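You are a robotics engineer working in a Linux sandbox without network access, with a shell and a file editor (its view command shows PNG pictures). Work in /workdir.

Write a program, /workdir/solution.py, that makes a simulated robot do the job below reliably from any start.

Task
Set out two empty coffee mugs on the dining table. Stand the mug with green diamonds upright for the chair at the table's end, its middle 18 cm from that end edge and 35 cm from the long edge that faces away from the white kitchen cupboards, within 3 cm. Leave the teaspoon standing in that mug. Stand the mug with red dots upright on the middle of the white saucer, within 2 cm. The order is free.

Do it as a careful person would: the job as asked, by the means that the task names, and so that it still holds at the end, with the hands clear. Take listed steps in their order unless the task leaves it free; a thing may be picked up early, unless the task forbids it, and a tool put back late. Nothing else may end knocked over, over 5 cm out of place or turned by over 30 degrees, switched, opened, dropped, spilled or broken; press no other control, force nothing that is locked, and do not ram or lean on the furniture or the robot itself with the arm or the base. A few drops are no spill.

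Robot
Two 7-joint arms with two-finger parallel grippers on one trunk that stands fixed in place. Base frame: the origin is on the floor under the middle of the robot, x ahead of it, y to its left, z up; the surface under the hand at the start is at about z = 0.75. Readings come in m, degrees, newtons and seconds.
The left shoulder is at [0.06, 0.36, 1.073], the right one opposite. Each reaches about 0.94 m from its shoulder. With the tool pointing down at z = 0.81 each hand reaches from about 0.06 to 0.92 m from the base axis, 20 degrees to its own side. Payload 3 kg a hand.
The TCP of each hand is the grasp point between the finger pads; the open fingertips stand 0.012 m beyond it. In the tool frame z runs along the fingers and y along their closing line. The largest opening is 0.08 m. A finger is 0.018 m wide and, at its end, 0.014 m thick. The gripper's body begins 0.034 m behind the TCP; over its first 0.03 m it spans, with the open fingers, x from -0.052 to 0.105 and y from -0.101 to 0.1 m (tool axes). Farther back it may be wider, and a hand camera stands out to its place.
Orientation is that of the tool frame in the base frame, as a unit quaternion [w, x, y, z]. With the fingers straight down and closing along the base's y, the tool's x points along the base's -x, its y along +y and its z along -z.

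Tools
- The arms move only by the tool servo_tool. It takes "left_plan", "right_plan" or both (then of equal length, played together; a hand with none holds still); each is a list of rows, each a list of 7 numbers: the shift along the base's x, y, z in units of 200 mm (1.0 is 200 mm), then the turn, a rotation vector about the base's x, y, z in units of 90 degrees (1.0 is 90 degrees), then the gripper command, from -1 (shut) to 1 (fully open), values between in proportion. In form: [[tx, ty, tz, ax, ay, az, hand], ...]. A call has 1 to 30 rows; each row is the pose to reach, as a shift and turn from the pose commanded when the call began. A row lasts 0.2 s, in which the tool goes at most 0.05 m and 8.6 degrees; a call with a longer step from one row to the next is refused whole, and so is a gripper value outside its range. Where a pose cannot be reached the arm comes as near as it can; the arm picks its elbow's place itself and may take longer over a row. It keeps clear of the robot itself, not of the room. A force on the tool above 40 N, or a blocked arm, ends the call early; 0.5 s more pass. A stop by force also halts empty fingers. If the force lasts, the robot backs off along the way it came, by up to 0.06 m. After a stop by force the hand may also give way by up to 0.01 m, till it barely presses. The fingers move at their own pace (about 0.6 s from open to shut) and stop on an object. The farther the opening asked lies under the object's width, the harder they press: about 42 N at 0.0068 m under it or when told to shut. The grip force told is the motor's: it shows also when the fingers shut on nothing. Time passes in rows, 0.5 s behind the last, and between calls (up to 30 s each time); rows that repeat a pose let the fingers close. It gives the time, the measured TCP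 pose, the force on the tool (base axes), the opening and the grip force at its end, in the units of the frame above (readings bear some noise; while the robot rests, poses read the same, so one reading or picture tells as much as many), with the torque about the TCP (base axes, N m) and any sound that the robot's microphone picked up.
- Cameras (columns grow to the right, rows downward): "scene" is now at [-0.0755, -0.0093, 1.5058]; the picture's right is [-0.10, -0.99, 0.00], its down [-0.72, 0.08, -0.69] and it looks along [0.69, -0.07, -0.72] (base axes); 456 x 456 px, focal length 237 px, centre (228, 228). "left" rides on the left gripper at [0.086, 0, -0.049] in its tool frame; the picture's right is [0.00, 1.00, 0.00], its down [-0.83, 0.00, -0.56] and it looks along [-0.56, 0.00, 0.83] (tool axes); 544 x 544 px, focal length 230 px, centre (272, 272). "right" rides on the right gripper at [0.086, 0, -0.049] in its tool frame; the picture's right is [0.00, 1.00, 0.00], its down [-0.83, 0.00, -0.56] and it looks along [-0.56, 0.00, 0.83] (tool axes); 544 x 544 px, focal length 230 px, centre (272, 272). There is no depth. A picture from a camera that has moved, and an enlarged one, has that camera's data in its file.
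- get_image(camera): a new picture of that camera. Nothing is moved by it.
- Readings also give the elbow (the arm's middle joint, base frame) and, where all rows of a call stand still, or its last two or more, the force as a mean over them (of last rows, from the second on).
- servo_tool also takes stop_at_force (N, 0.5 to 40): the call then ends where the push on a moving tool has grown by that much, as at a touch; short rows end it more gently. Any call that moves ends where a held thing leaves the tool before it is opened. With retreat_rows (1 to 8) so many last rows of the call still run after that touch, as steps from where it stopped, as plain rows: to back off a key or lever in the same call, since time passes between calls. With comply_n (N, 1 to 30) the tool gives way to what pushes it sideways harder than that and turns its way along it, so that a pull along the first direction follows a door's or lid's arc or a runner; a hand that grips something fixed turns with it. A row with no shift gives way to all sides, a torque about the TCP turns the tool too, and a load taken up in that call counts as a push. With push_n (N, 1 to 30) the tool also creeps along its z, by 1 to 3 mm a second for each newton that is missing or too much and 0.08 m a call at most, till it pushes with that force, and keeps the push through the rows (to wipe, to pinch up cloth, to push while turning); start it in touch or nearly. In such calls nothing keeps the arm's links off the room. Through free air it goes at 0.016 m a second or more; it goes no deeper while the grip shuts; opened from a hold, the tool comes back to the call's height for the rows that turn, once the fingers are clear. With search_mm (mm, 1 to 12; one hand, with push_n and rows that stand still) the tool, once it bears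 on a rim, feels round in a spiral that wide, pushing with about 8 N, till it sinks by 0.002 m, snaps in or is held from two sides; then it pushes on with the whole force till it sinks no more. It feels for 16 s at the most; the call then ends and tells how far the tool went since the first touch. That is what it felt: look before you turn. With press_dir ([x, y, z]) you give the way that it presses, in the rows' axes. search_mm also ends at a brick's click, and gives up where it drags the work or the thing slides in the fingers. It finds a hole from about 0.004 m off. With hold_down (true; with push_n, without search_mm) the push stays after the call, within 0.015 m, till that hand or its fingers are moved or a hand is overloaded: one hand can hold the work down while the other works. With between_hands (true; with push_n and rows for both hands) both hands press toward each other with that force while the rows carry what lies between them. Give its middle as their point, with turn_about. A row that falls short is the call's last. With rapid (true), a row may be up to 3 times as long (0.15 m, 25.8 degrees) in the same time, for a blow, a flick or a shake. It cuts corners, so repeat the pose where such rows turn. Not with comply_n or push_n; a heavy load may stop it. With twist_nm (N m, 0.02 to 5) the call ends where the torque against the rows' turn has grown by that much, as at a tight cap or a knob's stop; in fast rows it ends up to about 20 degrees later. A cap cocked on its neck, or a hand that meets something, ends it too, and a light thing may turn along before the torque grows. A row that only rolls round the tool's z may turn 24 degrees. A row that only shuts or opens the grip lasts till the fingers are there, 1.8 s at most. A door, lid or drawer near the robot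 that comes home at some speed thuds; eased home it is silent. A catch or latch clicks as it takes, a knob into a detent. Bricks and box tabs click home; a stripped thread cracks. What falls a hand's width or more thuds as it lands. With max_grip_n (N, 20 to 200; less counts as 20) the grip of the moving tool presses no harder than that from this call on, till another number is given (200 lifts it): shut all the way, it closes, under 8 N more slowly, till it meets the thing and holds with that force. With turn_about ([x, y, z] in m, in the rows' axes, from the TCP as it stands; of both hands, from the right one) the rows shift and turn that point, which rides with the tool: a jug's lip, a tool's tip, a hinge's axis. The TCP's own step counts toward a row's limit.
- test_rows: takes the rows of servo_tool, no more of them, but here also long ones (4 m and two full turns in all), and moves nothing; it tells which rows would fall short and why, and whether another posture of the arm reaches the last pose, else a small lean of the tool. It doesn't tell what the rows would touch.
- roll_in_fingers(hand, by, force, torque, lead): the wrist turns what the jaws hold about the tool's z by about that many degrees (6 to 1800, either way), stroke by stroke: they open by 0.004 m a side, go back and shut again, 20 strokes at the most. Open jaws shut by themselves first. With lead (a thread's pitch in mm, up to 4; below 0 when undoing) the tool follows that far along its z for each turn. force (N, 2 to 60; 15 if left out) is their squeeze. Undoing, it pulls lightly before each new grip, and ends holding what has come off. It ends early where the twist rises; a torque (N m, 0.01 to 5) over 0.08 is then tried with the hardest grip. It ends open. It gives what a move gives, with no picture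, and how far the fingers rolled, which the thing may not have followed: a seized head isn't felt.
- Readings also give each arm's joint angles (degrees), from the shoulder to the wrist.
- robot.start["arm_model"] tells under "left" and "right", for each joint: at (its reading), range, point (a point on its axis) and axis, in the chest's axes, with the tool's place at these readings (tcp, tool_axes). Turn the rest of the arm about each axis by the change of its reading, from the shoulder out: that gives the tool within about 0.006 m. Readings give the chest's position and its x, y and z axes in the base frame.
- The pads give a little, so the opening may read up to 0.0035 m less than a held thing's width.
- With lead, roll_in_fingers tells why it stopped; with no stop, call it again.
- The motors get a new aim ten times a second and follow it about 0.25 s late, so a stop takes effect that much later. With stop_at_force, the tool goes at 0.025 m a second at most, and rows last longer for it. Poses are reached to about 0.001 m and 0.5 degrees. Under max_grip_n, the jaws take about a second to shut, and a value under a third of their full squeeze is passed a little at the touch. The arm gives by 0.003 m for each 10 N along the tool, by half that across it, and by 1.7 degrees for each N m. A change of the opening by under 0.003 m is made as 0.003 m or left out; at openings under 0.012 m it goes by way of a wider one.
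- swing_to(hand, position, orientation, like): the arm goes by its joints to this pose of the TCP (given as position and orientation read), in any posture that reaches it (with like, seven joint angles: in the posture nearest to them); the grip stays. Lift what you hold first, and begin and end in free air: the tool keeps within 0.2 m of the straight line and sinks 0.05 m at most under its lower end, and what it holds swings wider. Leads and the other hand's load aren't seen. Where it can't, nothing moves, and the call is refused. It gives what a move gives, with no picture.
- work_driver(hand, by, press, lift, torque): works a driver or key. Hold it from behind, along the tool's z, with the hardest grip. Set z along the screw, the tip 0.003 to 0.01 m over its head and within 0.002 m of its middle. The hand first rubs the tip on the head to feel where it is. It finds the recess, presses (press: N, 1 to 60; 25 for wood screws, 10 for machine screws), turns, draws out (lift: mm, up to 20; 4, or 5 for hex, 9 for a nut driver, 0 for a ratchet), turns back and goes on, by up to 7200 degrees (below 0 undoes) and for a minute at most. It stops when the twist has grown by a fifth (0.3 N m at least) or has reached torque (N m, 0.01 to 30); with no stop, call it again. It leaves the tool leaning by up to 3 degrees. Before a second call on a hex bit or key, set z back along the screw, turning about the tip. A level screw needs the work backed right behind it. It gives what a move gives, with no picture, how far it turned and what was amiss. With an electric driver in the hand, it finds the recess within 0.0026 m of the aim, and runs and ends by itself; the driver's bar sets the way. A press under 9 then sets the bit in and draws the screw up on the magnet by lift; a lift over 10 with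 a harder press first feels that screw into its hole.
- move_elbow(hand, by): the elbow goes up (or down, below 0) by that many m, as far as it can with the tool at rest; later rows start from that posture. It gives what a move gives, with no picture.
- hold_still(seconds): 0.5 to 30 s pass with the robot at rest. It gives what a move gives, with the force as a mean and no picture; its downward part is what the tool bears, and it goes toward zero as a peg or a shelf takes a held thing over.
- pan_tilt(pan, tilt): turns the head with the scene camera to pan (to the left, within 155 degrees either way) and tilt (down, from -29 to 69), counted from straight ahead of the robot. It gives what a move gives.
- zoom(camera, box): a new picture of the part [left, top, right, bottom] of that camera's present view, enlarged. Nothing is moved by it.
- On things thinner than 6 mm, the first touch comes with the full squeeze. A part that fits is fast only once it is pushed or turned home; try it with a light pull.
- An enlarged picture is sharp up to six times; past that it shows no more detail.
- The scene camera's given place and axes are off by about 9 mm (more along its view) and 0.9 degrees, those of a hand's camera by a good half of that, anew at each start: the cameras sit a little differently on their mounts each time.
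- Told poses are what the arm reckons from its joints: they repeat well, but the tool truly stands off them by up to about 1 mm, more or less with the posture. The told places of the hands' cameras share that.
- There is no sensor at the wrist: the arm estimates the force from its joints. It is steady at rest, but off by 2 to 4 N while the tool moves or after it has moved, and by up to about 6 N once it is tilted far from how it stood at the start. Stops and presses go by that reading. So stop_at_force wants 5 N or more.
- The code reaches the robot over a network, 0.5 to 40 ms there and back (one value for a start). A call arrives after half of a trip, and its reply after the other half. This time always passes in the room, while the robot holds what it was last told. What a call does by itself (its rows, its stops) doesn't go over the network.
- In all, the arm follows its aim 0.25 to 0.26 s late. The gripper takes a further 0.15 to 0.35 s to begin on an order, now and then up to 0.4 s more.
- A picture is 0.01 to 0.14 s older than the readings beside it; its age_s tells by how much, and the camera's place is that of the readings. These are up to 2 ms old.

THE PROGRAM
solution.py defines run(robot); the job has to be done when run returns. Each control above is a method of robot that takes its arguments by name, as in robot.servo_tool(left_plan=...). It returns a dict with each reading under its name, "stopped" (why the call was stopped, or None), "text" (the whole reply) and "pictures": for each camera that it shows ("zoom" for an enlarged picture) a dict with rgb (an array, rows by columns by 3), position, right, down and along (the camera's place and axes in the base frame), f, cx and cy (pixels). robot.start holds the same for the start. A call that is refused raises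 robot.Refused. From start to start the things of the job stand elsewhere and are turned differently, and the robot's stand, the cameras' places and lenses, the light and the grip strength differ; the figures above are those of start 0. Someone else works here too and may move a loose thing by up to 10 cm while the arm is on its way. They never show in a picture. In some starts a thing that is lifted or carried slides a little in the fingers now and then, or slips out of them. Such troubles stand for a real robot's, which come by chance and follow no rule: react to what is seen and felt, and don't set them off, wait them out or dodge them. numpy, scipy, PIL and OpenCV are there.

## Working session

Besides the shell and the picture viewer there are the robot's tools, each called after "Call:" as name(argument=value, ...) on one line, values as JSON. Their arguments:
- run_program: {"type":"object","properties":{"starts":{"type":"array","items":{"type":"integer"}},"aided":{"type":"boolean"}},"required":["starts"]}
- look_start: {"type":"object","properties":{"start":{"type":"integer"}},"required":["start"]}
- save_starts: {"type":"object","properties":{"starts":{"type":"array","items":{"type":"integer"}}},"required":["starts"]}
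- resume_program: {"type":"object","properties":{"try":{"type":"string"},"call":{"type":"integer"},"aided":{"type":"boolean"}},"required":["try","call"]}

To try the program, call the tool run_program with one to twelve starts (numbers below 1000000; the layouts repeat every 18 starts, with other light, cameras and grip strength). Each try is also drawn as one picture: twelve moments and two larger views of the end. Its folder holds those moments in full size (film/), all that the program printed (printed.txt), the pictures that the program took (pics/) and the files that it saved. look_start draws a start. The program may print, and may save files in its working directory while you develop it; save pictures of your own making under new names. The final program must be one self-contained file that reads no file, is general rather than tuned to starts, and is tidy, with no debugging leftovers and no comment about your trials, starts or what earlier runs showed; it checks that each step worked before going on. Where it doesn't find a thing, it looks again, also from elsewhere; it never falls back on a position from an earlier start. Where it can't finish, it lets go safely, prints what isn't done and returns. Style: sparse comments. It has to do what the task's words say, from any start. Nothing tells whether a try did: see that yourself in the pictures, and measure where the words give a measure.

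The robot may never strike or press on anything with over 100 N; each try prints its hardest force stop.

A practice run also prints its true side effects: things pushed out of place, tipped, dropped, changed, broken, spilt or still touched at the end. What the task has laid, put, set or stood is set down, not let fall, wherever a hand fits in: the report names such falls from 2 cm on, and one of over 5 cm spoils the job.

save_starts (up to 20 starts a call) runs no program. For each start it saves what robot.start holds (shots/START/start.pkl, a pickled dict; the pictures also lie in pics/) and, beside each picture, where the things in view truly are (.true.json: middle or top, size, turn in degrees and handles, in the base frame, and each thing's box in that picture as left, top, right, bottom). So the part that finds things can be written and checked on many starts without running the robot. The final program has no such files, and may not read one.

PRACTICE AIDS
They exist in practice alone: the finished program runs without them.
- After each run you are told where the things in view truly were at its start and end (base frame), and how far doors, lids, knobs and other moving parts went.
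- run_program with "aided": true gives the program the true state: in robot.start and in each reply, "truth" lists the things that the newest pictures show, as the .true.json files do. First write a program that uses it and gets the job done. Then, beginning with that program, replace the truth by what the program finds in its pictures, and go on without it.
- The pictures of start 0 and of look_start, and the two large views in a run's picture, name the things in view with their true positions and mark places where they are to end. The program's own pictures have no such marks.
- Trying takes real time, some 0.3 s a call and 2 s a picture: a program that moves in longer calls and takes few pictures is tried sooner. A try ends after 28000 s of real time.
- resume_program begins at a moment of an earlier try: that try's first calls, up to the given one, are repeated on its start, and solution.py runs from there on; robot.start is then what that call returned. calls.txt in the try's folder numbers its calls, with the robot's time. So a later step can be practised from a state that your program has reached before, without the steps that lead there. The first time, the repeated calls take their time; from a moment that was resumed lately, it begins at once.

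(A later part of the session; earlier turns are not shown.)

```bash
cd /workdir && ls && cat build.sh && wc -l src/*.py && cat src/a_head.py
```

```text
base.py
build.sh
data.py
debug_tail.py
dump.py
ev.sh
lv.py
mont.py
pics
runs
see.py
shots
solution.py
src
start0
t_all.py
t_bowl.py
t_br.py
t_cl.py
t_edge.py
t_end.py
t_first.py
t_gap.py
t_gaps.py
t_h.py
t_h2.py
t_hb.py
t_hb2.py
t_hold.py
t_into.py
t_m2.py
t_map.py
t_mask.py
t_one.py
t_opt.py
t_plan.py
t_scenes.py
t_see.py
t_slip.py
t_sp.py
t_sp2.py
t_sp3.py
t_st.py
t_tab.py
t_w.py
t_w2.py
#!/bin/bash
cd /workdir; cat src/[a-e]_*.py > see.py
if [ "$1" = final ]; then cp see.py solution.py; else cat see.py debug_tail.py > solution.py; fi
python3 -c "import solution"
   90 src/a_head.py
  514 src/b_see.py
  129 src/c_move.py
  265 src/d_plan.py
  293 src/e_job.py
 1291 total
"""Sets out two mugs and a teaspoon on the dining table.

The hand cameras survey the table before every step; the next step follows from what they show.
A pose is [x, y, z, yaw, pitch, roll] in metres and degrees, with zero angles for fingers down.
"""
from contextlib import contextmanager, suppress
from dataclasses import dataclass, replace
from itertools import product

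import cv2
import numpy as np
from scipy import ndimage
from scipy.optimize import least_squares
from scipy.spatial import cKDTree
from scipy.spatial.transform import Rotation

TABLE_Z = 0.75
FROM_END, FROM_SIDE = 0.18, 0.35
MUG_R, MUG_H, MUG_WALL, MUG_FLOOR, HANDLE_R = 0.040, 0.088, 0.005, 0.009, 0.072
SAUCER_R, SAUCER_H, SAUCER_FLOOR = 0.070, 0.020, 0.008
# The teaspoon from handle end to tip: place along it, half width, height when it lies.
SPOON = np.array([
    [-0.069, 0.0030, 0.002], [-0.047, 0.0037, 0.003], [-0.020, 0.0032, 0.007],
    [0.016, 0.0022, 0.013], [0.024, 0.0025, 0.012], [0.029, 0.0090, 0.010],
    [0.037, 0.0130, 0.009], [0.047, 0.0145, 0.009], [0.057, 0.0125, 0.009],
    [0.065, 0.0080, 0.009], [0.070, 0.0035, 0.009]])
NECK, BOWL, TIP = 0.025, 0.047, 0.07
FINGERS_DOWN = np.diag([-1.0, 1.0, -1.0])
OFF_CENTRE = 0.005  # a mug with its handle has its middle a little off its axis


class Setback(Exception):
    """A step did not work out; the table has to be surveyed again."""


class Impasse(Setback):
    """Nothing can be done with what the survey shows."""


def heading(degrees):
    a = np.radians(degrees)
    return np.stack([np.cos(a), np.sin(a), np.zeros_like(a)], -1)


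def point(xy, height=0.0):
    return np.array([xy[0], xy[1], TABLE_Z + height])


def raised(height):
    return np.array([0.0, 0.0, height])


def distance(a, b):
    return float(np.linalg.norm(np.asarray(a)[:2] - np.asarray(b)[:2]))


def wrapped(degrees):
    return (degrees + 180.0) % 360.0 - 180.0


def lattice(*axes):
    return np.stack(np.meshgrid(*axes, indexing="ij"), -1).reshape(-1, len(axes))


def frame(yaw, pitch=0.0, roll=0.0):
    angles = np.stack(np.broadcast_arrays(yaw, roll, pitch), -1)
    return Rotation.from_euler("ZXY", angles, degrees=True).as_matrix()


def tool_axes(pose):
    return frame(*pose.T[3:]) @ FINGERS_DOWN


def pose_of(position, axes, near_yaw):
    yaw, roll, pitch = Rotation.from_matrix(axes @ FINGERS_DOWN).as_euler("ZXY", degrees=True)
    return np.array([*position, near_yaw + wrapped(yaw - near_yaw), pitch, roll])


def lifted(pose, height):
    return pose + [0, 0, height, 0, 0, 0]


def placed(points, pose):
    return pose[..., None, :3] + points @ np.swapaxes(tool_axes(pose), -1, -2)


def in_tool(points, pose):
    return (points - pose[:3]) @ tool_axes(pose)
```

```bash
cd /workdir && cat src/d_plan.py
```

```text
# ---------------------------------------------------------------- planning

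ROOMY, TIGHTEST = 0.035, 0.008
HOVER, CARRY, BETWEEN_HANDS = 0.10, 0.035, (0.5, 0.0)
RIM_OPENING, EMPTY = 0.036, 0.0005
SPOON_LEAN, SPOON_HOVER, LEANING_HOLD = 14.0, 0.105, Hold(-0.027, 30)
LEAPS = (0.09, 0.14, 0.22, 0.6)


def box(xs, ys, zs, spacing=0.012):
    points = lattice(*[np.linspace(a, b, int((b - a) / spacing) + 2) for a, b in (xs, ys, zs)])
    return points[((points == points.min(0)) | (points == points.max(0))).any(1)]


def hand_shape(opening):
    """Points on the hand in the tool frame: fingers, body, cable box, camera and wrist."""
    finger = np.array([[x, opening / 2 + y * np.interp(z, [-0.034, 0], [0.028, 0.015]), z]
                       for x, y, z in product((-0.009, 0.009), (0, 1), np.linspace(-0.034, 0.012, 6))])
    return np.vstack([finger, finger * [1, -1, 1],
                      box((-0.02, 0.02), (-0.103, 0.103), (-0.11, -0.034)),
                      box((-0.053, -0.029), (-0.017, 0.017), (-0.083, -0.042)),
                      box((0.076, 0.11), (-0.013, 0.013), (-0.093, -0.05)),
                      box((-0.075, 0.075), (-0.075, 0.075), (-0.17, -0.115), 0.03)])


def crowding(gaps):
    return np.where(gaps < TIGHTEST, np.inf, ((ROOMY - gaps) / 0.01) ** 2)


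class Room:
    """What is in the way, as points."""

    def __init__(self, table, clouds):
        self.table, self.tree = table, cKDTree(np.vstack(list(clouds)))

    def plus(self, cloud):
        return Room(self.table, [self.tree.data, cloud])

    def gaps_at(self, points, radius=0.0):
        gaps = self.tree.query(points, distance_upper_bound=ROOMY + radius)[0]
        return np.minimum(gaps - radius, ROOMY)

    def gaps(self, shape, poses):
        return self.gaps_at(placed(shape, np.array(poses))).min(-1)

    def crowding(self, shape, poses):
        return crowding(self.gaps(shape, poses))

    def route(self, shape, grasp, release, lowest):
        """A low way over the table round what stands on it: cost and poses."""
        across = np.cross(release[:3] - grasp[:3], raised(1))
        across = np.r_[across / (np.linalg.norm(across) + 1e-9), 0, 0, 0]
        allowed = min(0.015, self.gaps(shape, [grasp, release]).min() - 0.002)
        options = sorted(
            (200 * max(lift - 0.04, 0) + 50 * (lift - lowest) + 8 * abs(aside) + abs(share - 0.5),
             lift, aside, share)
            for lift, aside, share in product(
                (lowest, lowest + 0.025, 0.125), np.arange(-0.2, 0.21, 0.05), (0.5, 0.2, 0.8)))
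        best = np.inf, None
        for cost, lift, aside, share in options:
            via = grasp + share * (release - grasp) + aside * across
            if cost >= best[0] or self.table.inset(via) < 0.03:
                continue
            poses = [lifted(pose, lift) for pose in (grasp, via, release)]
            gaps = self.gaps(shape, between(poses, 0.025, 12))
            cost += ((ROOMY - gaps.min()) / 0.01) ** 2 / 2 + np.mean(((ROOMY - gaps) / 0.01) ** 2)
            if gaps.min() >= allowed and cost < best[0]:
                best = cost, poses
        return best


@dataclass
class Plan:
    cost: float
    arm: Arm = None
    grasp: np.ndarray = None
    release: np.ndarray = None
    shape: np.ndarray = None
    hold: Hold = None
    route: list = None
    leap: float = LEAPS[0]


def cheapest(plans, count):
    return sorted((p for p in plans if np.isfinite(p.cost)), key=lambda p: p.cost)[:count]


def least(plans):
    return min(plans, key=lambda p: p.cost, default=Plan(np.inf))


def with_strain(plans, room, path):
    for arm in {p.arm for p in plans}:
        own = [p for p in plans if p.arm is arm]
        for plan, cost in zip(own, arm.strain(np.array([path(p) for p in own]), room)):
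            plan.cost += cost + 2 * sum(
                distance(plan.grasp, tried) < 0.015 and abs(plan.grasp[3] - tried[3]) < 12
                for tried in arm.tried)
    return plans


def with_route(plans, room, lowest):
    """The best of these carrying plans, once the arm's strain and the way across are counted."""
    plans = with_strain(cheapest(plans, 600), room, lambda p: [
        lifted(p.grasp, 2 * HOVER), p.grasp, lifted(p.release, CARRY), p.release])
    best = Plan(np.inf)
    for plan in cheapest(plans, 12):
        if plan.cost >= best.cost:
            break
        cost, route = room.route(plan.shape, plan.grasp, plan.release, lowest)
        if route:
            cost += plan.arm.strain(np.array([[lifted(plan.grasp, 2 * HOVER), *route]]), room)[0] / 3
            best = least([best, replace(plan, cost=plan.cost + cost, route=route)])
    return best


def rim_pose(mug, bearing, yaw, pitch):
    tcp = point(mug.xy, mug.foot + MUG_H - 0.018) + (MUG_R - 0.0035) * heading(bearing)
    return np.array([*tcp, yaw, pitch, 0])


def plan_mug(arms, room, mug, goal, foot=0.0, contents=None):
    """Chooses a pinch of the rim that is clear of the handle and free at both ends."""
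    hand, plans = hand_shape(RIM_OPENING), []
    turns = np.array([0, -30, 30, -60, 60, -100, 100, -150, 150])
    for bearing, side, pitch in product(mug.handle + np.arange(50, 311, 20), (-90, 90), (0, -15, 15)):
        grasp = rim_pose(mug, bearing, bearing + side, pitch)
        if contents is not None and cKDTree(contents).query(placed(hand, grasp))[0].min() < 0.012:
            continue
        cost = room.crowding(hand, [grasp])[0] + abs(pitch) / 10
        if np.isinf(cost):
            continue
        shape = np.vstack([hand, in_tool(mug.points(), grasp)])
        releases = [rim_pose(replace(mug, xy=goal - OFF_CENTRE * heading(mug.handle + t)[:2], foot=foot),
                             bearing + t, grasp[3] + t, pitch) for t in turns]
        costs = cost + room.crowding(shape, releases) + np.abs(turns) / 60
        for arm in arms:
            unwind = arm.unwound(grasp) - grasp
            plans += [Plan(c + abs(grasp[3] + unwind[3]) / 150, arm, grasp + unwind, r + unwind, shape)
                      for c, r in zip(costs, releases)]
    return with_route(plans, room, CARRY)


def free_spots(room, near, shunned):
    """A few free spots for a mug, near one place but well away from another."""
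    xs, ys = np.arange(0.44, 0.86, 0.02), np.arange(-0.4, 0.4, 0.02)
    spots = lattice(xs, ys, [TABLE_Z + 0.05])
    to_near, to_shunned = (np.linalg.norm(spots[:, :2] - xy, axis=1) for xy in (near, shunned))
    merit = 8 - crowding(room.gaps_at(spots, HANDLE_R)) - 8 * to_near
    merit -= 40 * np.maximum(0.3 - to_shunned, 0)
    merit[(room.table.inset(spots) < 0.09) | (to_shunned < 0.15)] = 0
    return [xy for _, xy in peaks(merit.reshape(len(xs), -1), xs, ys, 6, 0.08)]


def plan_journey(arms, room, mug, goal, foot=0.0, contents=None):
    """Like plan_mug; where one hand cannot go all the way, the plan ends at a stop between."""
    plans = [plan_mug(arms, room, mug, goal, foot, contents)]
    if plans[0].cost > 8:
        for stop in free_spots(room, BETWEEN_HANDS, goal)[:4]:
            first = plan_mug(arms, room, mug, stop, 0.0, contents)
            second = plan_mug(arms, room, Mug(stop, mug.handle), goal, foot)
            plans.append(replace(first, cost=first.cost + second.cost + 6))
    return least(plans)


def hanging_pose(hold, mug, yaw):
    """The tool's pose with the spoon standing in the mug, its handle leaning away from the hand."""
    pose = np.array([0, 0, 0, yaw, hold.pitch + SPOON_LEAN - 90, 0])
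    tip = placed(hold.shape(np.array([[TIP, 0, 0.009]])), pose)[0]
    pose[:3] = point(mug.xy, MUG_FLOOR + 0.001) + 0.010 * heading(yaw) - tip
    return pose


def way_up(hold, grasp, release, leap=LEAPS[0]):
    """Rears the spoon up and keeps its tip close over the table till it is this near to the mug."""
    poses = [grasp + [0, 0, 0.015 + (TIP - hold.along) * np.sin(np.radians(angle)), 0, -angle, 0]
             for angle in np.linspace(0, 90 - SPOON_LEAN, 4)[1:]]
    hover = lifted(release, SPOON_HOVER)
    top = hover + leap / max(distance(grasp, hover), leap) * (poses[-1] - hover)
    return [*poses, *(lifted(top, pose[2] - top[2]) for pose in (poses[-1], hover)), hover]


def spoon_path(plan):
    return [lifted(plan.grasp, 2 * HOVER), plan.grasp,
            *way_up(plan.hold, plan.grasp, plan.release, plan.leap), plan.release]


def brink(table, spoon):
    """The cost of lifting the spoon where it could bounce off the table."""
    return 25 * max(0.2 - table.inset(spoon.xy), 0)


def spoon_pinches(arms, room, spoon, holds):
    """The best of these holds for hands coming down on the lying spoon; each has a cost."""
    plans = []
    for hold, cost in holds:
        grasp, held, hand = hold.pose(spoon), hold.shape(spoon_outline(0)), hand_shape(hold.opening)
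        cost += room.crowding(hand, [grasp])[0]
        if hold.skew:
            swing = [grasp - [0, 0, 0, back, 0, 0] for back in (0, hold.skew / 3, hold.skew * 2 / 3)]
            cost += room.crowding(held, swing).max() / 2
        plans += [Plan(cost, arm, arm.unwound(grasp), shape=np.vstack([hand, held]), hold=hold)
                  for arm in arms]
    plans = with_strain(cheapest(plans, 500), room, lambda p: [lifted(p.grasp, 2 * HOVER), p.grasp])
    return cheapest(plans, 16)


def plan_spoon_into(arms, room, spoon, mug):
    """Chooses a leaning pinch of the handle, from which the wrist can stand the spoon up."""
    with_mug, plans = room.plus(mug.points()), []
    holds = [(replace(LEANING_HOLD, pitch=pitch), abs(pitch - 30) / 5 + brink(room.table, spoon))
             for pitch in (30, 35, 24, 18)]
    for pinch in spoon_pinches(arms, with_mug, spoon, holds):
        releases = [pinch.arm.unwound(hanging_pose(pinch.hold, mug, yaw)) for yaw in range(0, 360, 20)]
        plans += [replace(pinch, cost=pinch.cost + cost + abs(pinch.grasp[3] - release[3]) / 120,
                          release=release)
                  for release, cost in zip(releases, room.crowding(pinch.shape, releases))]
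    plans = [replace(plan, leap=leap) for plan, leap in product(cheapest(plans, 250), LEAPS)]
    for plan in plans:
        plan.cost += 12 * (min(plan.leap, distance(plan.grasp, plan.release)) - LEAPS[0])
    plans = cheapest(with_strain(plans, with_mug, spoon_path), 60)
    for plan in plans:
        path = spoon_path(plan)
        plan.cost += max(with_mug.crowding(plan.shape, between(path[2:-2], 0.03)).max(),
                         room.crowding(plan.shape, between(path[-3:-1], 0.03)).max())
    return least(plans)


def open_places(arms, room, spoon, mug):
    """Places on the open table from which the spoon goes well into the mug, with their costs."""
    room, hand, plans = room.plus(mug.points()), hand_shape(0.05), []
    for x, y, yaw in lattice(np.arange(0.44, 0.78, 0.04), np.arange(-0.32, 0.26, 0.04),
                             np.arange(100, 301, 40)):
        place = Spoon(np.array([x, y]), yaw)
        clear = room.gaps_at(place.points(), 0.015).min()
        if clear < TIGHTEST or room.table.inset(place.xy) < 0.09:
            continue
        grasp = LEANING_HOLD.pose(place)
        clear = min(clear, room.gaps(hand, [grasp, *way_up(LEANING_HOLD, grasp, grasp)[1:3]]).min())
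        cost = 2 * crowding(clear) + brink(room.table, place) + 3 * distance(place.xy, spoon.xy)
        for arm in arms:
            release = hanging_pose(LEANING_HOLD, mug, -80 * arm.outward)
            plans.append(Plan(cost, arm, arm.unwound(grasp), release, place, LEANING_HOLD))
    costs = {}
    for plan in cheapest(with_strain(cheapest(plans, 700), room, spoon_path), 200):
        costs.setdefault(id(plan.shape), (plan.shape, plan.cost))
    return list(costs.values())


def plan_spoon_aside(arms, room, spoon, places):
    """Chooses a free pinch of the spoon and a place to lay it. Only the bowl bears a skew well."""
    pinches = [(BOWL, skew, (skew / 45) ** 2) for skew in range(-60, 61, 15)]
    pinches += [(along, skew, 1 + abs(skew) / 3)
                for along, skew in product((0.003, -0.012, -0.025, -0.04), (0, -20, 20, -40, 40))]
    holds = [(Hold(along, pitch, flip, skew), cost + abs(pitch) / 25)
             for (along, skew, cost), pitch, flip in product(
                 pinches, (0, -12, -22, 15, 30), (False, True))]
    plans = []
    for pinch, (place, cost) in product(spoon_pinches(arms, room, spoon, holds), places):
        release = pinch.arm.unwound(replace(pinch.hold, skew=0.0).pose(place))
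        cost += room.crowding(pinch.shape, [release])[0] + abs(pinch.grasp[3] - release[3]) / 120
        plans.append(replace(pinch, cost=pinch.cost + cost, release=release))
    return with_route(plans, room, 0.018)
```

```bash
cd /workdir && cat src/e_job.py src/c_move.py debug_tail.py
```

```text
# ---------------------------------------------------------------- the job

VIEWPOINTS = {"left": np.array([[0.66, 0.38, 1.05, -50, 5, 0], [0.68, 0.22, 1.08, 0, 25, 0],
                                [0.50, 0.33, 1.12, 0, 15, 0]]),
              "right": np.array([[0.68, -0.30, 1.05, 50, 5, 0], [0.68, -0.12, 1.08, 0, 25, 0],
                                 [0.50, -0.35, 1.12, 0, 15, 0]])}
VIEW_SHIFTS = np.array([[0, 0, 0, 0, 0, 0], [-0.08, -0.04, -0.03, -25, -12, 0],
                        [0.04, -0.08, 0.0, 20, 8, 0]])
CLEAR_Z, MOST_STEPS = 1.0, 30
AIMS = {"dotted": "the dotted mug on the saucer", "diamond": "the diamond mug at its place",
        "spoon": "the teaspoon in the diamond mug"}


@dataclass
class Scene:
    table: Table
    saucer: np.ndarray
    dotted: Mug
    diamond: Mug
    spoon: Spoon = None
    contents: np.ndarray = None
    clutter: np.ndarray = None

    @property
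    def goal(self):
        return self.table.spot(FROM_SIDE, FROM_END)

    def room(self, *without):
        clouds = {"clutter": self.clutter, "saucer": saucer_points(self.saucer),
                  "dotted": self.dotted.points(), "diamond": self.diamond.points(),
                  "spoon": self.spoon and self.spoon.points(), "contents": self.contents}
        return Room(self.table, [cloud for name, cloud in clouds.items()
                                 if name not in without and cloud is not None])

    def undone(self):
        checks = {"dotted": self.dotted.miss(self.saucer) < 0.016,
                  "diamond": self.diamond.miss(self.goal) < 0.018,
                  "spoon": self.contents is not None}
        return [name for name, done in checks.items() if not done]


class Job:
    def __init__(self, robot):
        self.arms = [Arm(robot, "left"), Arm(robot, "right")]
        self.table, self.undone, self.steps_taken = None, list(AIMS), 0

    def park(self):
        for arm in self.arms:
            home, pose = VIEWPOINTS[arm.side][-1], arm.pose
            if pose[2] < CLEAR_Z:
                arm.try_move(lifted(pose, CLEAR_Z - pose[2]), step=0.025)
            if arm.pose[2] > CLEAR_Z - 0.05 and distance(pose, home) > 0.01:
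                arm.grip = 1.0
                arm.try_move(home)
            if distance(arm.pose, home) < 0.01:
                arm.tidy_elbow()

    def make_way(self, busy):
        for arm in self.arms:
            if arm is not busy:
                arm.try_move(VIEWPOINTS[arm.side][-1] + [-0.05, 0.2 * arm.outward, 0.03, 0, 0, 0])

    def gather_views(self, shift):
        views = []
        for arm in self.arms:
            own, arm.grip = [], 1.0
            for pose in VIEWPOINTS[arm.side] + shift * [1, arm.outward, 1, arm.outward, 1, 1]:
                arm.try_move(pose)
                own.append(arm.look())
            if shift.any():
                arm.try_move(VIEWPOINTS[arm.side][-1])
            if arm.mount is None:
                arm.mount = camera_mount(own)
            views += [v.remount(np.zeros(6) if arm.mount is None else arm.mount) for v in own]
        return views

    def survey(self, views):
        space, saucer = standing_space(views), find_saucer(views)
        if saucer is None:
            raise Impasse("the saucer was not found")
        dotted, diamond = (find_mug(views, space, saucer, colour) for colour in ("red", "green"))
        if not (dotted and diamond):
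            raise Impasse("a mug was not found standing")
        self.table = self.table or find_table(views, [saucer, dotted.xy, diamond.xy])
        if not self.table:
            raise Impasse("the table's edges were not found")
        scene = Scene(self.table, saucer, dotted, diamond, find_spoon(views, self.table))
        if not scene.spoon:
            scene.contents = find_standing_spoon(views, diamond)
        scene.clutter = find_clutter(views, space, scene.room().tree.data)
        return scene

    def options(self, scene):
        """Ways to go on, the simpler ones first: each is its whole cost, a plan and its action."""
        if "dotted" in self.undone:
            room = scene.room("dotted", "saucer")
            plan = plan_journey(self.arms, room, scene.dotted, scene.saucer, SAUCER_FLOOR)
            yield plan.cost, plan, self.move_dotted
        placing = None
        if "diamond" in self.undone:
            room = scene.room("diamond", "contents")
            placing = plan_journey(self.arms, room, scene.diamond, scene.goal, contents=scene.contents)
            yield placing.cost + (100 if scene.spoon else 0), placing, self.move_diamond
        if scene.spoon:
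            yield from self.spoon_options(scene, placing)

    def spoon_options(self, scene, placing):
        """The spoon goes in as it lies or is laid aside first, for which the mug may have to yield."""
        arms, spoon, mug, room = self.arms, scene.spoon, scene.diamond, scene.room("spoon", "diamond")
        final, detour = replace(mug, xy=scene.goal) if placing else mug, 2 + self.steps_taken / 2

        def after_placing(extra, plan, action):
            if placing:
                return placing.cost + plan.cost + extra, placing, self.move_diamond
            return plan.cost + extra, plan, action

        def aside(mug_at):
            return plan_spoon_aside(arms, room.plus(replace(mug, xy=mug_at).points()), spoon, places)
        yield after_placing(0, plan_spoon_into(arms, room, spoon, final), self.stand_spoon)
        places = open_places(arms, room, spoon, final)
        yield after_placing(detour, aside(final.xy), self.lay_spoon_aside)
        if placing:
            plan, later = aside(mug.xy), plan_journey(arms, room, mug, scene.goal).cost
            yield plan.cost + later + detour + 0.5, plan, self.lay_spoon_aside
        for spot in free_spots(scene.room("diamond"), mug.xy, spoon.xy):
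            plan = plan_mug(arms, scene.room("diamond"), mug, spot)
            cost = plan.cost + plan_mug(arms, room, replace(mug, xy=spot), scene.goal).cost
            if cost < 10:
                yield cost + aside(spot).cost + 3 * detour, plan, self.move_diamond

    def choose(self, scene):
        best = np.inf, None, None
        for option in self.options(scene):
            best = min(best, option, key=lambda o: o[0])
            if best[0] < 5:
                break
        if np.isinf(best[0]):
            raise Impasse("no free way was found" if scene.spoon else "the teaspoon was not found")
        return best

    def next_step(self):
        """Surveys the table, from more sides if need be, and picks a step; None when all is done."""
        views, step, reason = [], None, None
        for shift in VIEW_SHIFTS:
            views += self.gather_views(shift)
            try:
                scene = self.survey(views)
                self.undone = scene.undone()
                if not self.undone:
                    return None
                cost, plan, action = self.choose(scene)
                step = scene, plan, action
                if cost < 8 or shift.any():
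                    break
            except Impasse as impasse:
                reason = impasse
        if step is None:
            raise reason
        return step

    def pick(self, plan, opening, heights, sighted):
        """Comes down on a thing, correcting by a new picture before each stage."""
        arm, grasp = plan.arm, plan.grasp
        arm.grip = opening / 0.04 - 1
        arm.move(lifted(grasp, 2 * HOVER), lifted(grasp, HOVER))
        for height, allowed in zip(heights, (0.016, 0.009)):
            seen = sighted(arm.look(), grasp)
            if distance(seen, grasp) > allowed or abs(seen[3] - grasp[3]) > 8:
                raise Setback("the thing has moved")
            grasp = seen
            arm.move(lifted(grasp, height + 0.035), lifted(grasp, height), step=0.01, stop_at_force=8)
        return grasp

    @contextmanager
    def holding(self, arm, grasp, opening):
        """Shuts the hand. After a setback, what it still holds goes back to where it was."""
        arm.open_to(0.0)
        trail = [lifted(grasp, 0.015)]

        def carry(goal, **options):
            if not EMPTY < arm.width < opening - 0.015:
                raise Setback("the fingers do not hold what they should")
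            arm.move(goal, **{"step": 0.02, "turn": 6.0, **options})
            trail.append(goal)
        try:
            carry(trail[0], step=0.005)
            yield carry
        except Setback:
            if arm.width > EMPTY and arm.pose[2] > grasp[2] + 0.005:
                arm.try_move(*trail[::-1], step=0.02, turn=6.0)
                arm.feel_down(np.r_[arm.pose[:2], grasp[2], arm.pose[3:]])
            raise
        finally:
            arm.open_to(opening)

    def move_mug(self, plan, mug, saucer=None):
        arm, release = plan.arm, plan.release

        def sighted(view, _):
            xy, support = fit_mug([view], mug.xy, mug.foot)
            if support < 0.3:
                raise Setback("the mug is not where it was seen")
            return plan.grasp + np.r_[xy - mug.xy, 0, 0, 0, 0]
        grasp = self.pick(plan, RIM_OPENING, (0.042, 0.0), sighted)
        with self.holding(arm, grasp, RIM_OPENING) as carry:
            for pose in [np.r_[grasp[:2], plan.route[0][2:]], *plan.route[1:]]:
                carry(pose)
            if saucer is not None:
                held = placed(in_tool(mug.points(), plan.grasp), arm.pose)
                xy, support = fit_saucer([arm.look().hide(held)], saucer)
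                if support < 0.4 or distance(xy, saucer) > 0.014:
                    raise Setback("the saucer is not where it was seen")
                release = release + np.r_[xy - saucer, 0, 0, 0, 0]
            carry(lifted(release, 0.022), step=0.01, stop_at_force=8)
            arm.feel_down(release)

    def move_dotted(self, plan, scene):
        onto_saucer = distance(plan.release, scene.saucer) < SAUCER_R
        self.move_mug(plan, scene.dotted, scene.saucer if onto_saucer else None)

    def move_diamond(self, plan, scene):
        self.move_mug(plan, scene.diamond)

    def pick_spoon(self, plan, spoon):
        def sighted(view, grasp):
            bowl = spoon.points()[spoon_outline(0)[:, 0] > NECK]
            if np.isnan(view.sample(view.light, bowl)).mean() > 0.25:
                return grasp
            seen, support = fit_spoon(view, spoon)
            if support < 0.3:
                raise Setback("the spoon is not where it was seen")
            pose = plan.hold.pose(seen)
            pose[3] = grasp[3] + wrapped(pose[3] - grasp[3])
            return pose
        grasp = self.pick(plan, plan.hold.opening, (0.03, 0.012), sighted)
        if plan.arm.feel_down(grasp, -0.0008) > 0.003:
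            raise Setback("the fingertips met something above the table")
        return grasp

    def lay_spoon_aside(self, plan, scene):
        grasp = self.pick_spoon(plan, scene.spoon)
        with self.holding(plan.arm, grasp, plan.hold.opening) as carry:
            for pose in [np.r_[grasp[:2], plan.route[0][2], grasp[3:]], *plan.route[1:]]:
                carry(pose)
            carry(lifted(plan.release, 0.012), step=0.01)
            plan.arm.feel_down(plan.release, -0.001)

    def stand_spoon(self, plan, scene):
        arm, mug, grasp = plan.arm, scene.diamond, self.pick_spoon(plan, scene.spoon)
        with self.holding(arm, grasp, 0.026) as carry:
            for pose in way_up(plan.hold, grasp, plan.release, plan.leap):
                carry(pose)
            view = arm.look()
            hold, support = fit_hold(view, plan.hold)
            if support < 0.6 or arm.width < 0.0028:
                raise Setback("the spoon has turned in the fingers")
            view.hide(placed(hold.shape(spoon_outline(0.002)), arm.pose))
            xy, support = fit_mug([view], mug.xy)
            if support < 0.3 or distance(xy, mug.xy) > 0.014:
                raise Setback("the mug is not where it was seen")
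            release = hanging_pose(hold, replace(mug, xy=xy), plan.release[3])
            carry(lifted(release, SPOON_HOVER))
            carry(lifted(release, 0.015), step=0.01, stop_at_force=8)
            arm.feel_down(release, 0.0)
        back = arm.pose - np.r_[0.06 * tool_axes(arm.pose)[:, 2], 0, 0, 0]
        arm.move(back, step=0.008)

    def work(self):
        while True:
            self.park()
            step = self.next_step()
            if step is None or self.steps_taken == MOST_STEPS:
                return
            self.steps_taken += 1
            scene, plan, action = step
            self.make_way(plan.arm)
            plan.arm.tried.append(plan.grasp)
            try:
                action(plan, scene)
            except Setback as setback:
                print("Looking again:", setback)


def run(robot):
    job = Job(robot)
    try:
        job.work()
    except Impasse as impasse:
        print("Giving up:", impasse)
    job.park()
    print("Not done: " + "; ".join(AIMS[name] for name in job.undone) if job.undone else "Done.")


# ---------------------------------------------------------------- moving

def between(poses, step, turn=7.0):
    """Poses from the second to the last, filled in so that no stride is longer than these."""
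    filled = []
    for a, b in zip(poses, poses[1:]):
        count = max(np.linalg.norm((b - a)[:3]) / step, np.linalg.norm((b - a)[3:]) / turn, 1)
        filled.extend(np.linspace(a, b, int(np.ceil(count)) + 1)[1:])
    return np.array(filled)


class Arm:
    def __init__(self, robot, side):
        self.robot, self.side, self.reply = robot, side, robot.start
        self.outward = 1 if side == "left" else -1
        self.grip, self.yaw, self.mount, self.tried = 1.0, 0.0, None, []
        model, chest = robot.start["arm_model"][side], np.array(robot.start["chest axes"])
        self.rest, self.limits = np.array(model["at"]), np.array(model["range"])
        self.pivots = robot.start["chest position"] + np.array(model["point"]) @ chest
        self.hinges = np.array(model["axis"]) @ chest
        self.first_pose = self.pose

    def read(self, name):
        return self.reply[f"{self.side}_{name}"]

    @property
    def pose(self):
        axes = Rotation.from_quat(np.roll(self.read("orientation"), -1)).as_matrix()
        return pose_of(self.read("position"), axes, self.yaw)

    @property
    def width(self):
        return self.read("gripper_width")

    def unwound(self, pose):
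        """The same pose with its yaw in the span that this wrist can turn through."""
        middle = -66 * self.outward
        return np.r_[pose[:3], middle + wrapped(pose[3] - middle), pose[4:]]

    def servo(self, rows, **options):
        try:
            self.reply = self.robot.servo_tool(**{f"{self.side}_plan": rows}, **options)
        except self.robot.Refused as refusal:
            self.reply = {**self.reply, "stopped": str(refusal)}

    def try_move(self, *goals, step=0.04, turn=7.0, **options):
        """Moves through the goals; False if the move was stopped on the way."""
        poses = between([self.pose, *goals], step, turn)
        for part in np.array_split(poses, -(-len(poses) // 22)):
            start = self.pose
            turns = Rotation.from_matrix(tool_axes(part) @ tool_axes(start).T).as_rotvec(degrees=True)
            rows = np.c_[(part[:, :3] - start[:3]) / 0.2, turns / 90, np.full(len(part), self.grip)]
            self.servo(rows.tolist(), **options)
            self.yaw = self.pose[3]
            if self.reply["stopped"]:
                return False
        return True

    def move(self, *goals, **options):
        if not self.try_move(*goals, **options):
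            raise Setback(self.reply["stopped"])
        miss = self.pose - goals[-1]
        if np.linalg.norm(miss[:3]) > 0.008 or np.linalg.norm(miss[3:]) > 4:
            raise Setback(f"the {self.side} hand fell short of its goal")

    def feel_down(self, goal, past=0.004):
        """Sinks slowly past the goal until something bears; gives the height left to the goal."""
        self.try_move(lifted(goal, -past), step=0.0015, stop_at_force=6)
        return self.pose[2] - goal[2]

    def open_to(self, opening):
        self.grip = opening / 0.04 - 1
        self.servo([[0.0] * 6 + [self.grip]])

    def tidy_elbow(self):
        """Brings a stray elbow back up, with the tool where it is."""
        if abs(self.read("joint angles")[2] - self.rest[2]) > 15:
            with suppress(self.robot.Refused):
                self.reply = self.robot.swing_to(
                    hand=self.side, position=self.read("position"),
                    orientation=self.read("orientation"), like=self.rest.tolist())

    def look(self):
        picture = self.robot.get_image(camera=self.side)["pictures"][self.side]
        return View(picture, self.pose, self.width, np.zeros(6) if self.mount is None else self.mount)

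    def kinematics(self, joints):
        """Tool position and axes, Jacobian and wrist position for each row of joint angles."""
        turn, shift = np.tile(np.eye(3), (len(joints), 1, 1)), np.zeros((len(joints), 3))
        hinges, pivots = [], []
        for k in range(7):
            hinges.append(turn @ self.hinges[k])
            pivots.append(turn @ self.pivots[k] + shift)
            angles = np.radians(joints[:, k:k + 1] - self.rest[k])
            turn = Rotation.from_rotvec(hinges[k] * angles).as_matrix() @ turn
            shift = pivots[k] - turn @ self.pivots[k]
        tcp = turn @ self.first_pose[:3] + shift
        jacobian = np.stack([np.c_[np.cross(h, tcp - p), 0.3 * h] for h, p in zip(hinges, pivots)], -1)
        return tcp, turn @ tool_axes(self.first_pose), jacobian, pivots[5]

    def strain(self, paths, room):
        """Follows paths [path, goal, 6] in the model; costs limits, haste and straight joints."""
        joints = np.tile(self.read("joint angles"), (len(paths), 1))
        paths = np.concatenate([np.tile(self.pose, (len(paths), 1, 1)), paths], 1)
        cost = np.zeros(len(paths))
        for a, b in zip(paths.swapaxes(0, 1), paths.swapaxes(0, 1)[1:]):
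            span = np.maximum(np.linalg.norm((b - a)[:, :3], axis=1) / 0.04,
                              np.linalg.norm((b - a)[:, 3:], axis=1) / 7)
            count = int(min(span.max(), 16)) + 1
            for goal in np.linspace(a, b, count + 1)[1:]:
                before, goal_axes = joints, tool_axes(goal)
                for _ in range(3):
                    tcp, axes, jacobian, wrist = self.kinematics(joints)
                    twist = Rotation.from_matrix(goal_axes @ axes.swapaxes(1, 2)).as_rotvec()
                    error = np.c_[goal[:, :3] - tcp, 0.3 * twist]
                    damped = jacobian @ jacobian.swapaxes(1, 2) + 1e-4 * np.eye(6)
                    change = jacobian.swapaxes(1, 2) @ np.linalg.solve(damped, error[..., None])
                    joints = joints + np.clip(np.degrees(change[..., 0]), -30, 30)
                margin = np.minimum(joints - self.limits[:, 0], self.limits[:, 1] - joints).min(1)
                haste = np.abs(joints - before).max(1) / np.maximum(span / count, 0.3)
                now = ((np.maximum(25 - margin, 0) / 10) ** 2 + (np.maximum(haste - 15, 0) / 8) ** 2
                       + (np.maximum(60 - joints[:, 3], 0) / 12) ** 2
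                       + (np.maximum(25 - np.abs(joints[:, 5]), 0) / 6) ** 2
                       + crowding(room.gaps_at(wrist, 0.075)))
                cost = np.maximum(cost, now)
                cost[(margin < 3) | (np.linalg.norm(error, axis=1) > 0.003)] = np.inf
        return cost


# ======== DEBUG WRAPPER (development only) ========
import pickle as _pk, sys as _sys, time as _time
np.set_printoptions(precision=3, suppress=True, linewidth=200)
_LOG, _EV = [], []
def _say(*a):
    _EV.append(' '.join(str(x) for x in a))
_look = Arm.look
def _dlook(self):
    r = self.robot.get_image(camera=self.side); p = r["pictures"][self.side]
    _LOG.append(dict(pic=dict(p), pose=self.pose, opening=self.width, side=self.side, tag=_sys._getframe(1).f_code.co_name,
                     truth=r.get('truth') or self.reply.get('truth'), ev=len(_EV), joints=self.read('joint angles')))
    _say('look', len(_LOG)-1, self.side, _LOG[-1]['tag'])
    return View(p, self.pose, self.width, np.zeros(6) if self.mount is None else self.mount)
Arm.look = _dlook
_servo = Arm.servo
def _dservo(self, rows, **o):
    _servo(self, rows, **o)
    _say('  servo', self.side[0], len(rows), 't', self.reply['clock'], self.pose, 'w', self.width, 'F', self.read('ft_force'), 'j', np.round(self.read('joint angles')).astype(int), (self.reply['stopped'] or '')[:90], self.reply.get('sound') or '')
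Arm.servo = _dservo
def _wrap(name, show):
    f = globals()[name]
    def g(*a, **k):
        t = _time.process_time(); r = f(*a, **k)
        if _sys._getframe(1).f_code.co_name not in ('find_mug', 'find_spoon', 'find_saucer', '<genexpr>', '<listcomp>'):
            _say(name, show(r), f'{_time.process_time()-t:.1f}s')
        return r
    globals()[name] = g
def _sp(p): return f"{p.cost:.1f}" + ('' if p.arm is None else f" {p.arm.side} {p.grasp} {p.release} {p.hold or ''}" + (f" lift {p.route[0][2]-p.grasp[2]:.3f} via {p.route[1][:2]}" if p.route else ''))
for _n in ('fit_mug', 'fit_saucer', 'fit_spoon', 'fit_hold', 'find_mug', 'find_saucer', 'find_spoon', 'find_table'): _wrap(_n, repr)
for _n in ('plan_mug', 'plan_spoon_into', 'plan_spoon_aside'): _wrap(_n, _sp)
def _step(name):
    f = getattr(Job, name)
    def g(self, plan, *a):
        _say('STEP', name); print(name.replace('move_','')[:5], f'{plan.cost:.0f}{plan.arm.side[0]}', end='; ')
        try: return f(self, plan, *a)
        except Setback as e:
            _say('SETBACK', e); raise
    setattr(Job, name, g)
for _n in ('move_dotted', 'move_diamond', 'lay_spoon_aside', 'stand_spoon'): _step(_n)
_init = Job.__init__
def _dinit(self, robot):
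    _init(self, robot); globals()['_JOB'] = self
Job.__init__ = _dinit
_te = Arm.tidy_elbow
def _dte(self):
    j = np.round(self.read('joint angles')); _te(self)
    if np.abs(j - self.read('joint angles')).max() > 1 or abs(j[2]-self.rest[2]) > 15: _say('  elbow', self.side[0], j, np.round(self.read('joint angles')), self.pose)
Arm.tidy_elbow = _dte
_sv = Job.survey
def _dsv(self, views):
    try: sc = _sv(self, views)
    except Impasse as e:
        _say('IMPASSE', e); print('IMP', e, end='; '); raise
    _say('SURVEY', len(views), sc.undone(), 'lying', round(SCORES['lying'], 2), 'standing', None if sc.spoon else round(SCORES['standing'], 2),
         'err', np.round(1e3*(sc.dotted.xy - sc.saucer)), round(1e3*sc.dotted.miss(sc.saucer)), np.round(1e3*(sc.diamond.xy - sc.goal)), round(1e3*sc.diamond.miss(sc.goal)))
    return sc
Job.survey = _dsv
_run = run
def run(robot):
    try: _run(robot)
    except SystemExit: pass
    finally:
        _pk.dump(dict(views=_LOG, mounts={a.side: a.mount for a in _JOB.arms}), open('log.pkl', 'wb'))
        open('events.txt', 'w').write('\n'.join(_EV))
```

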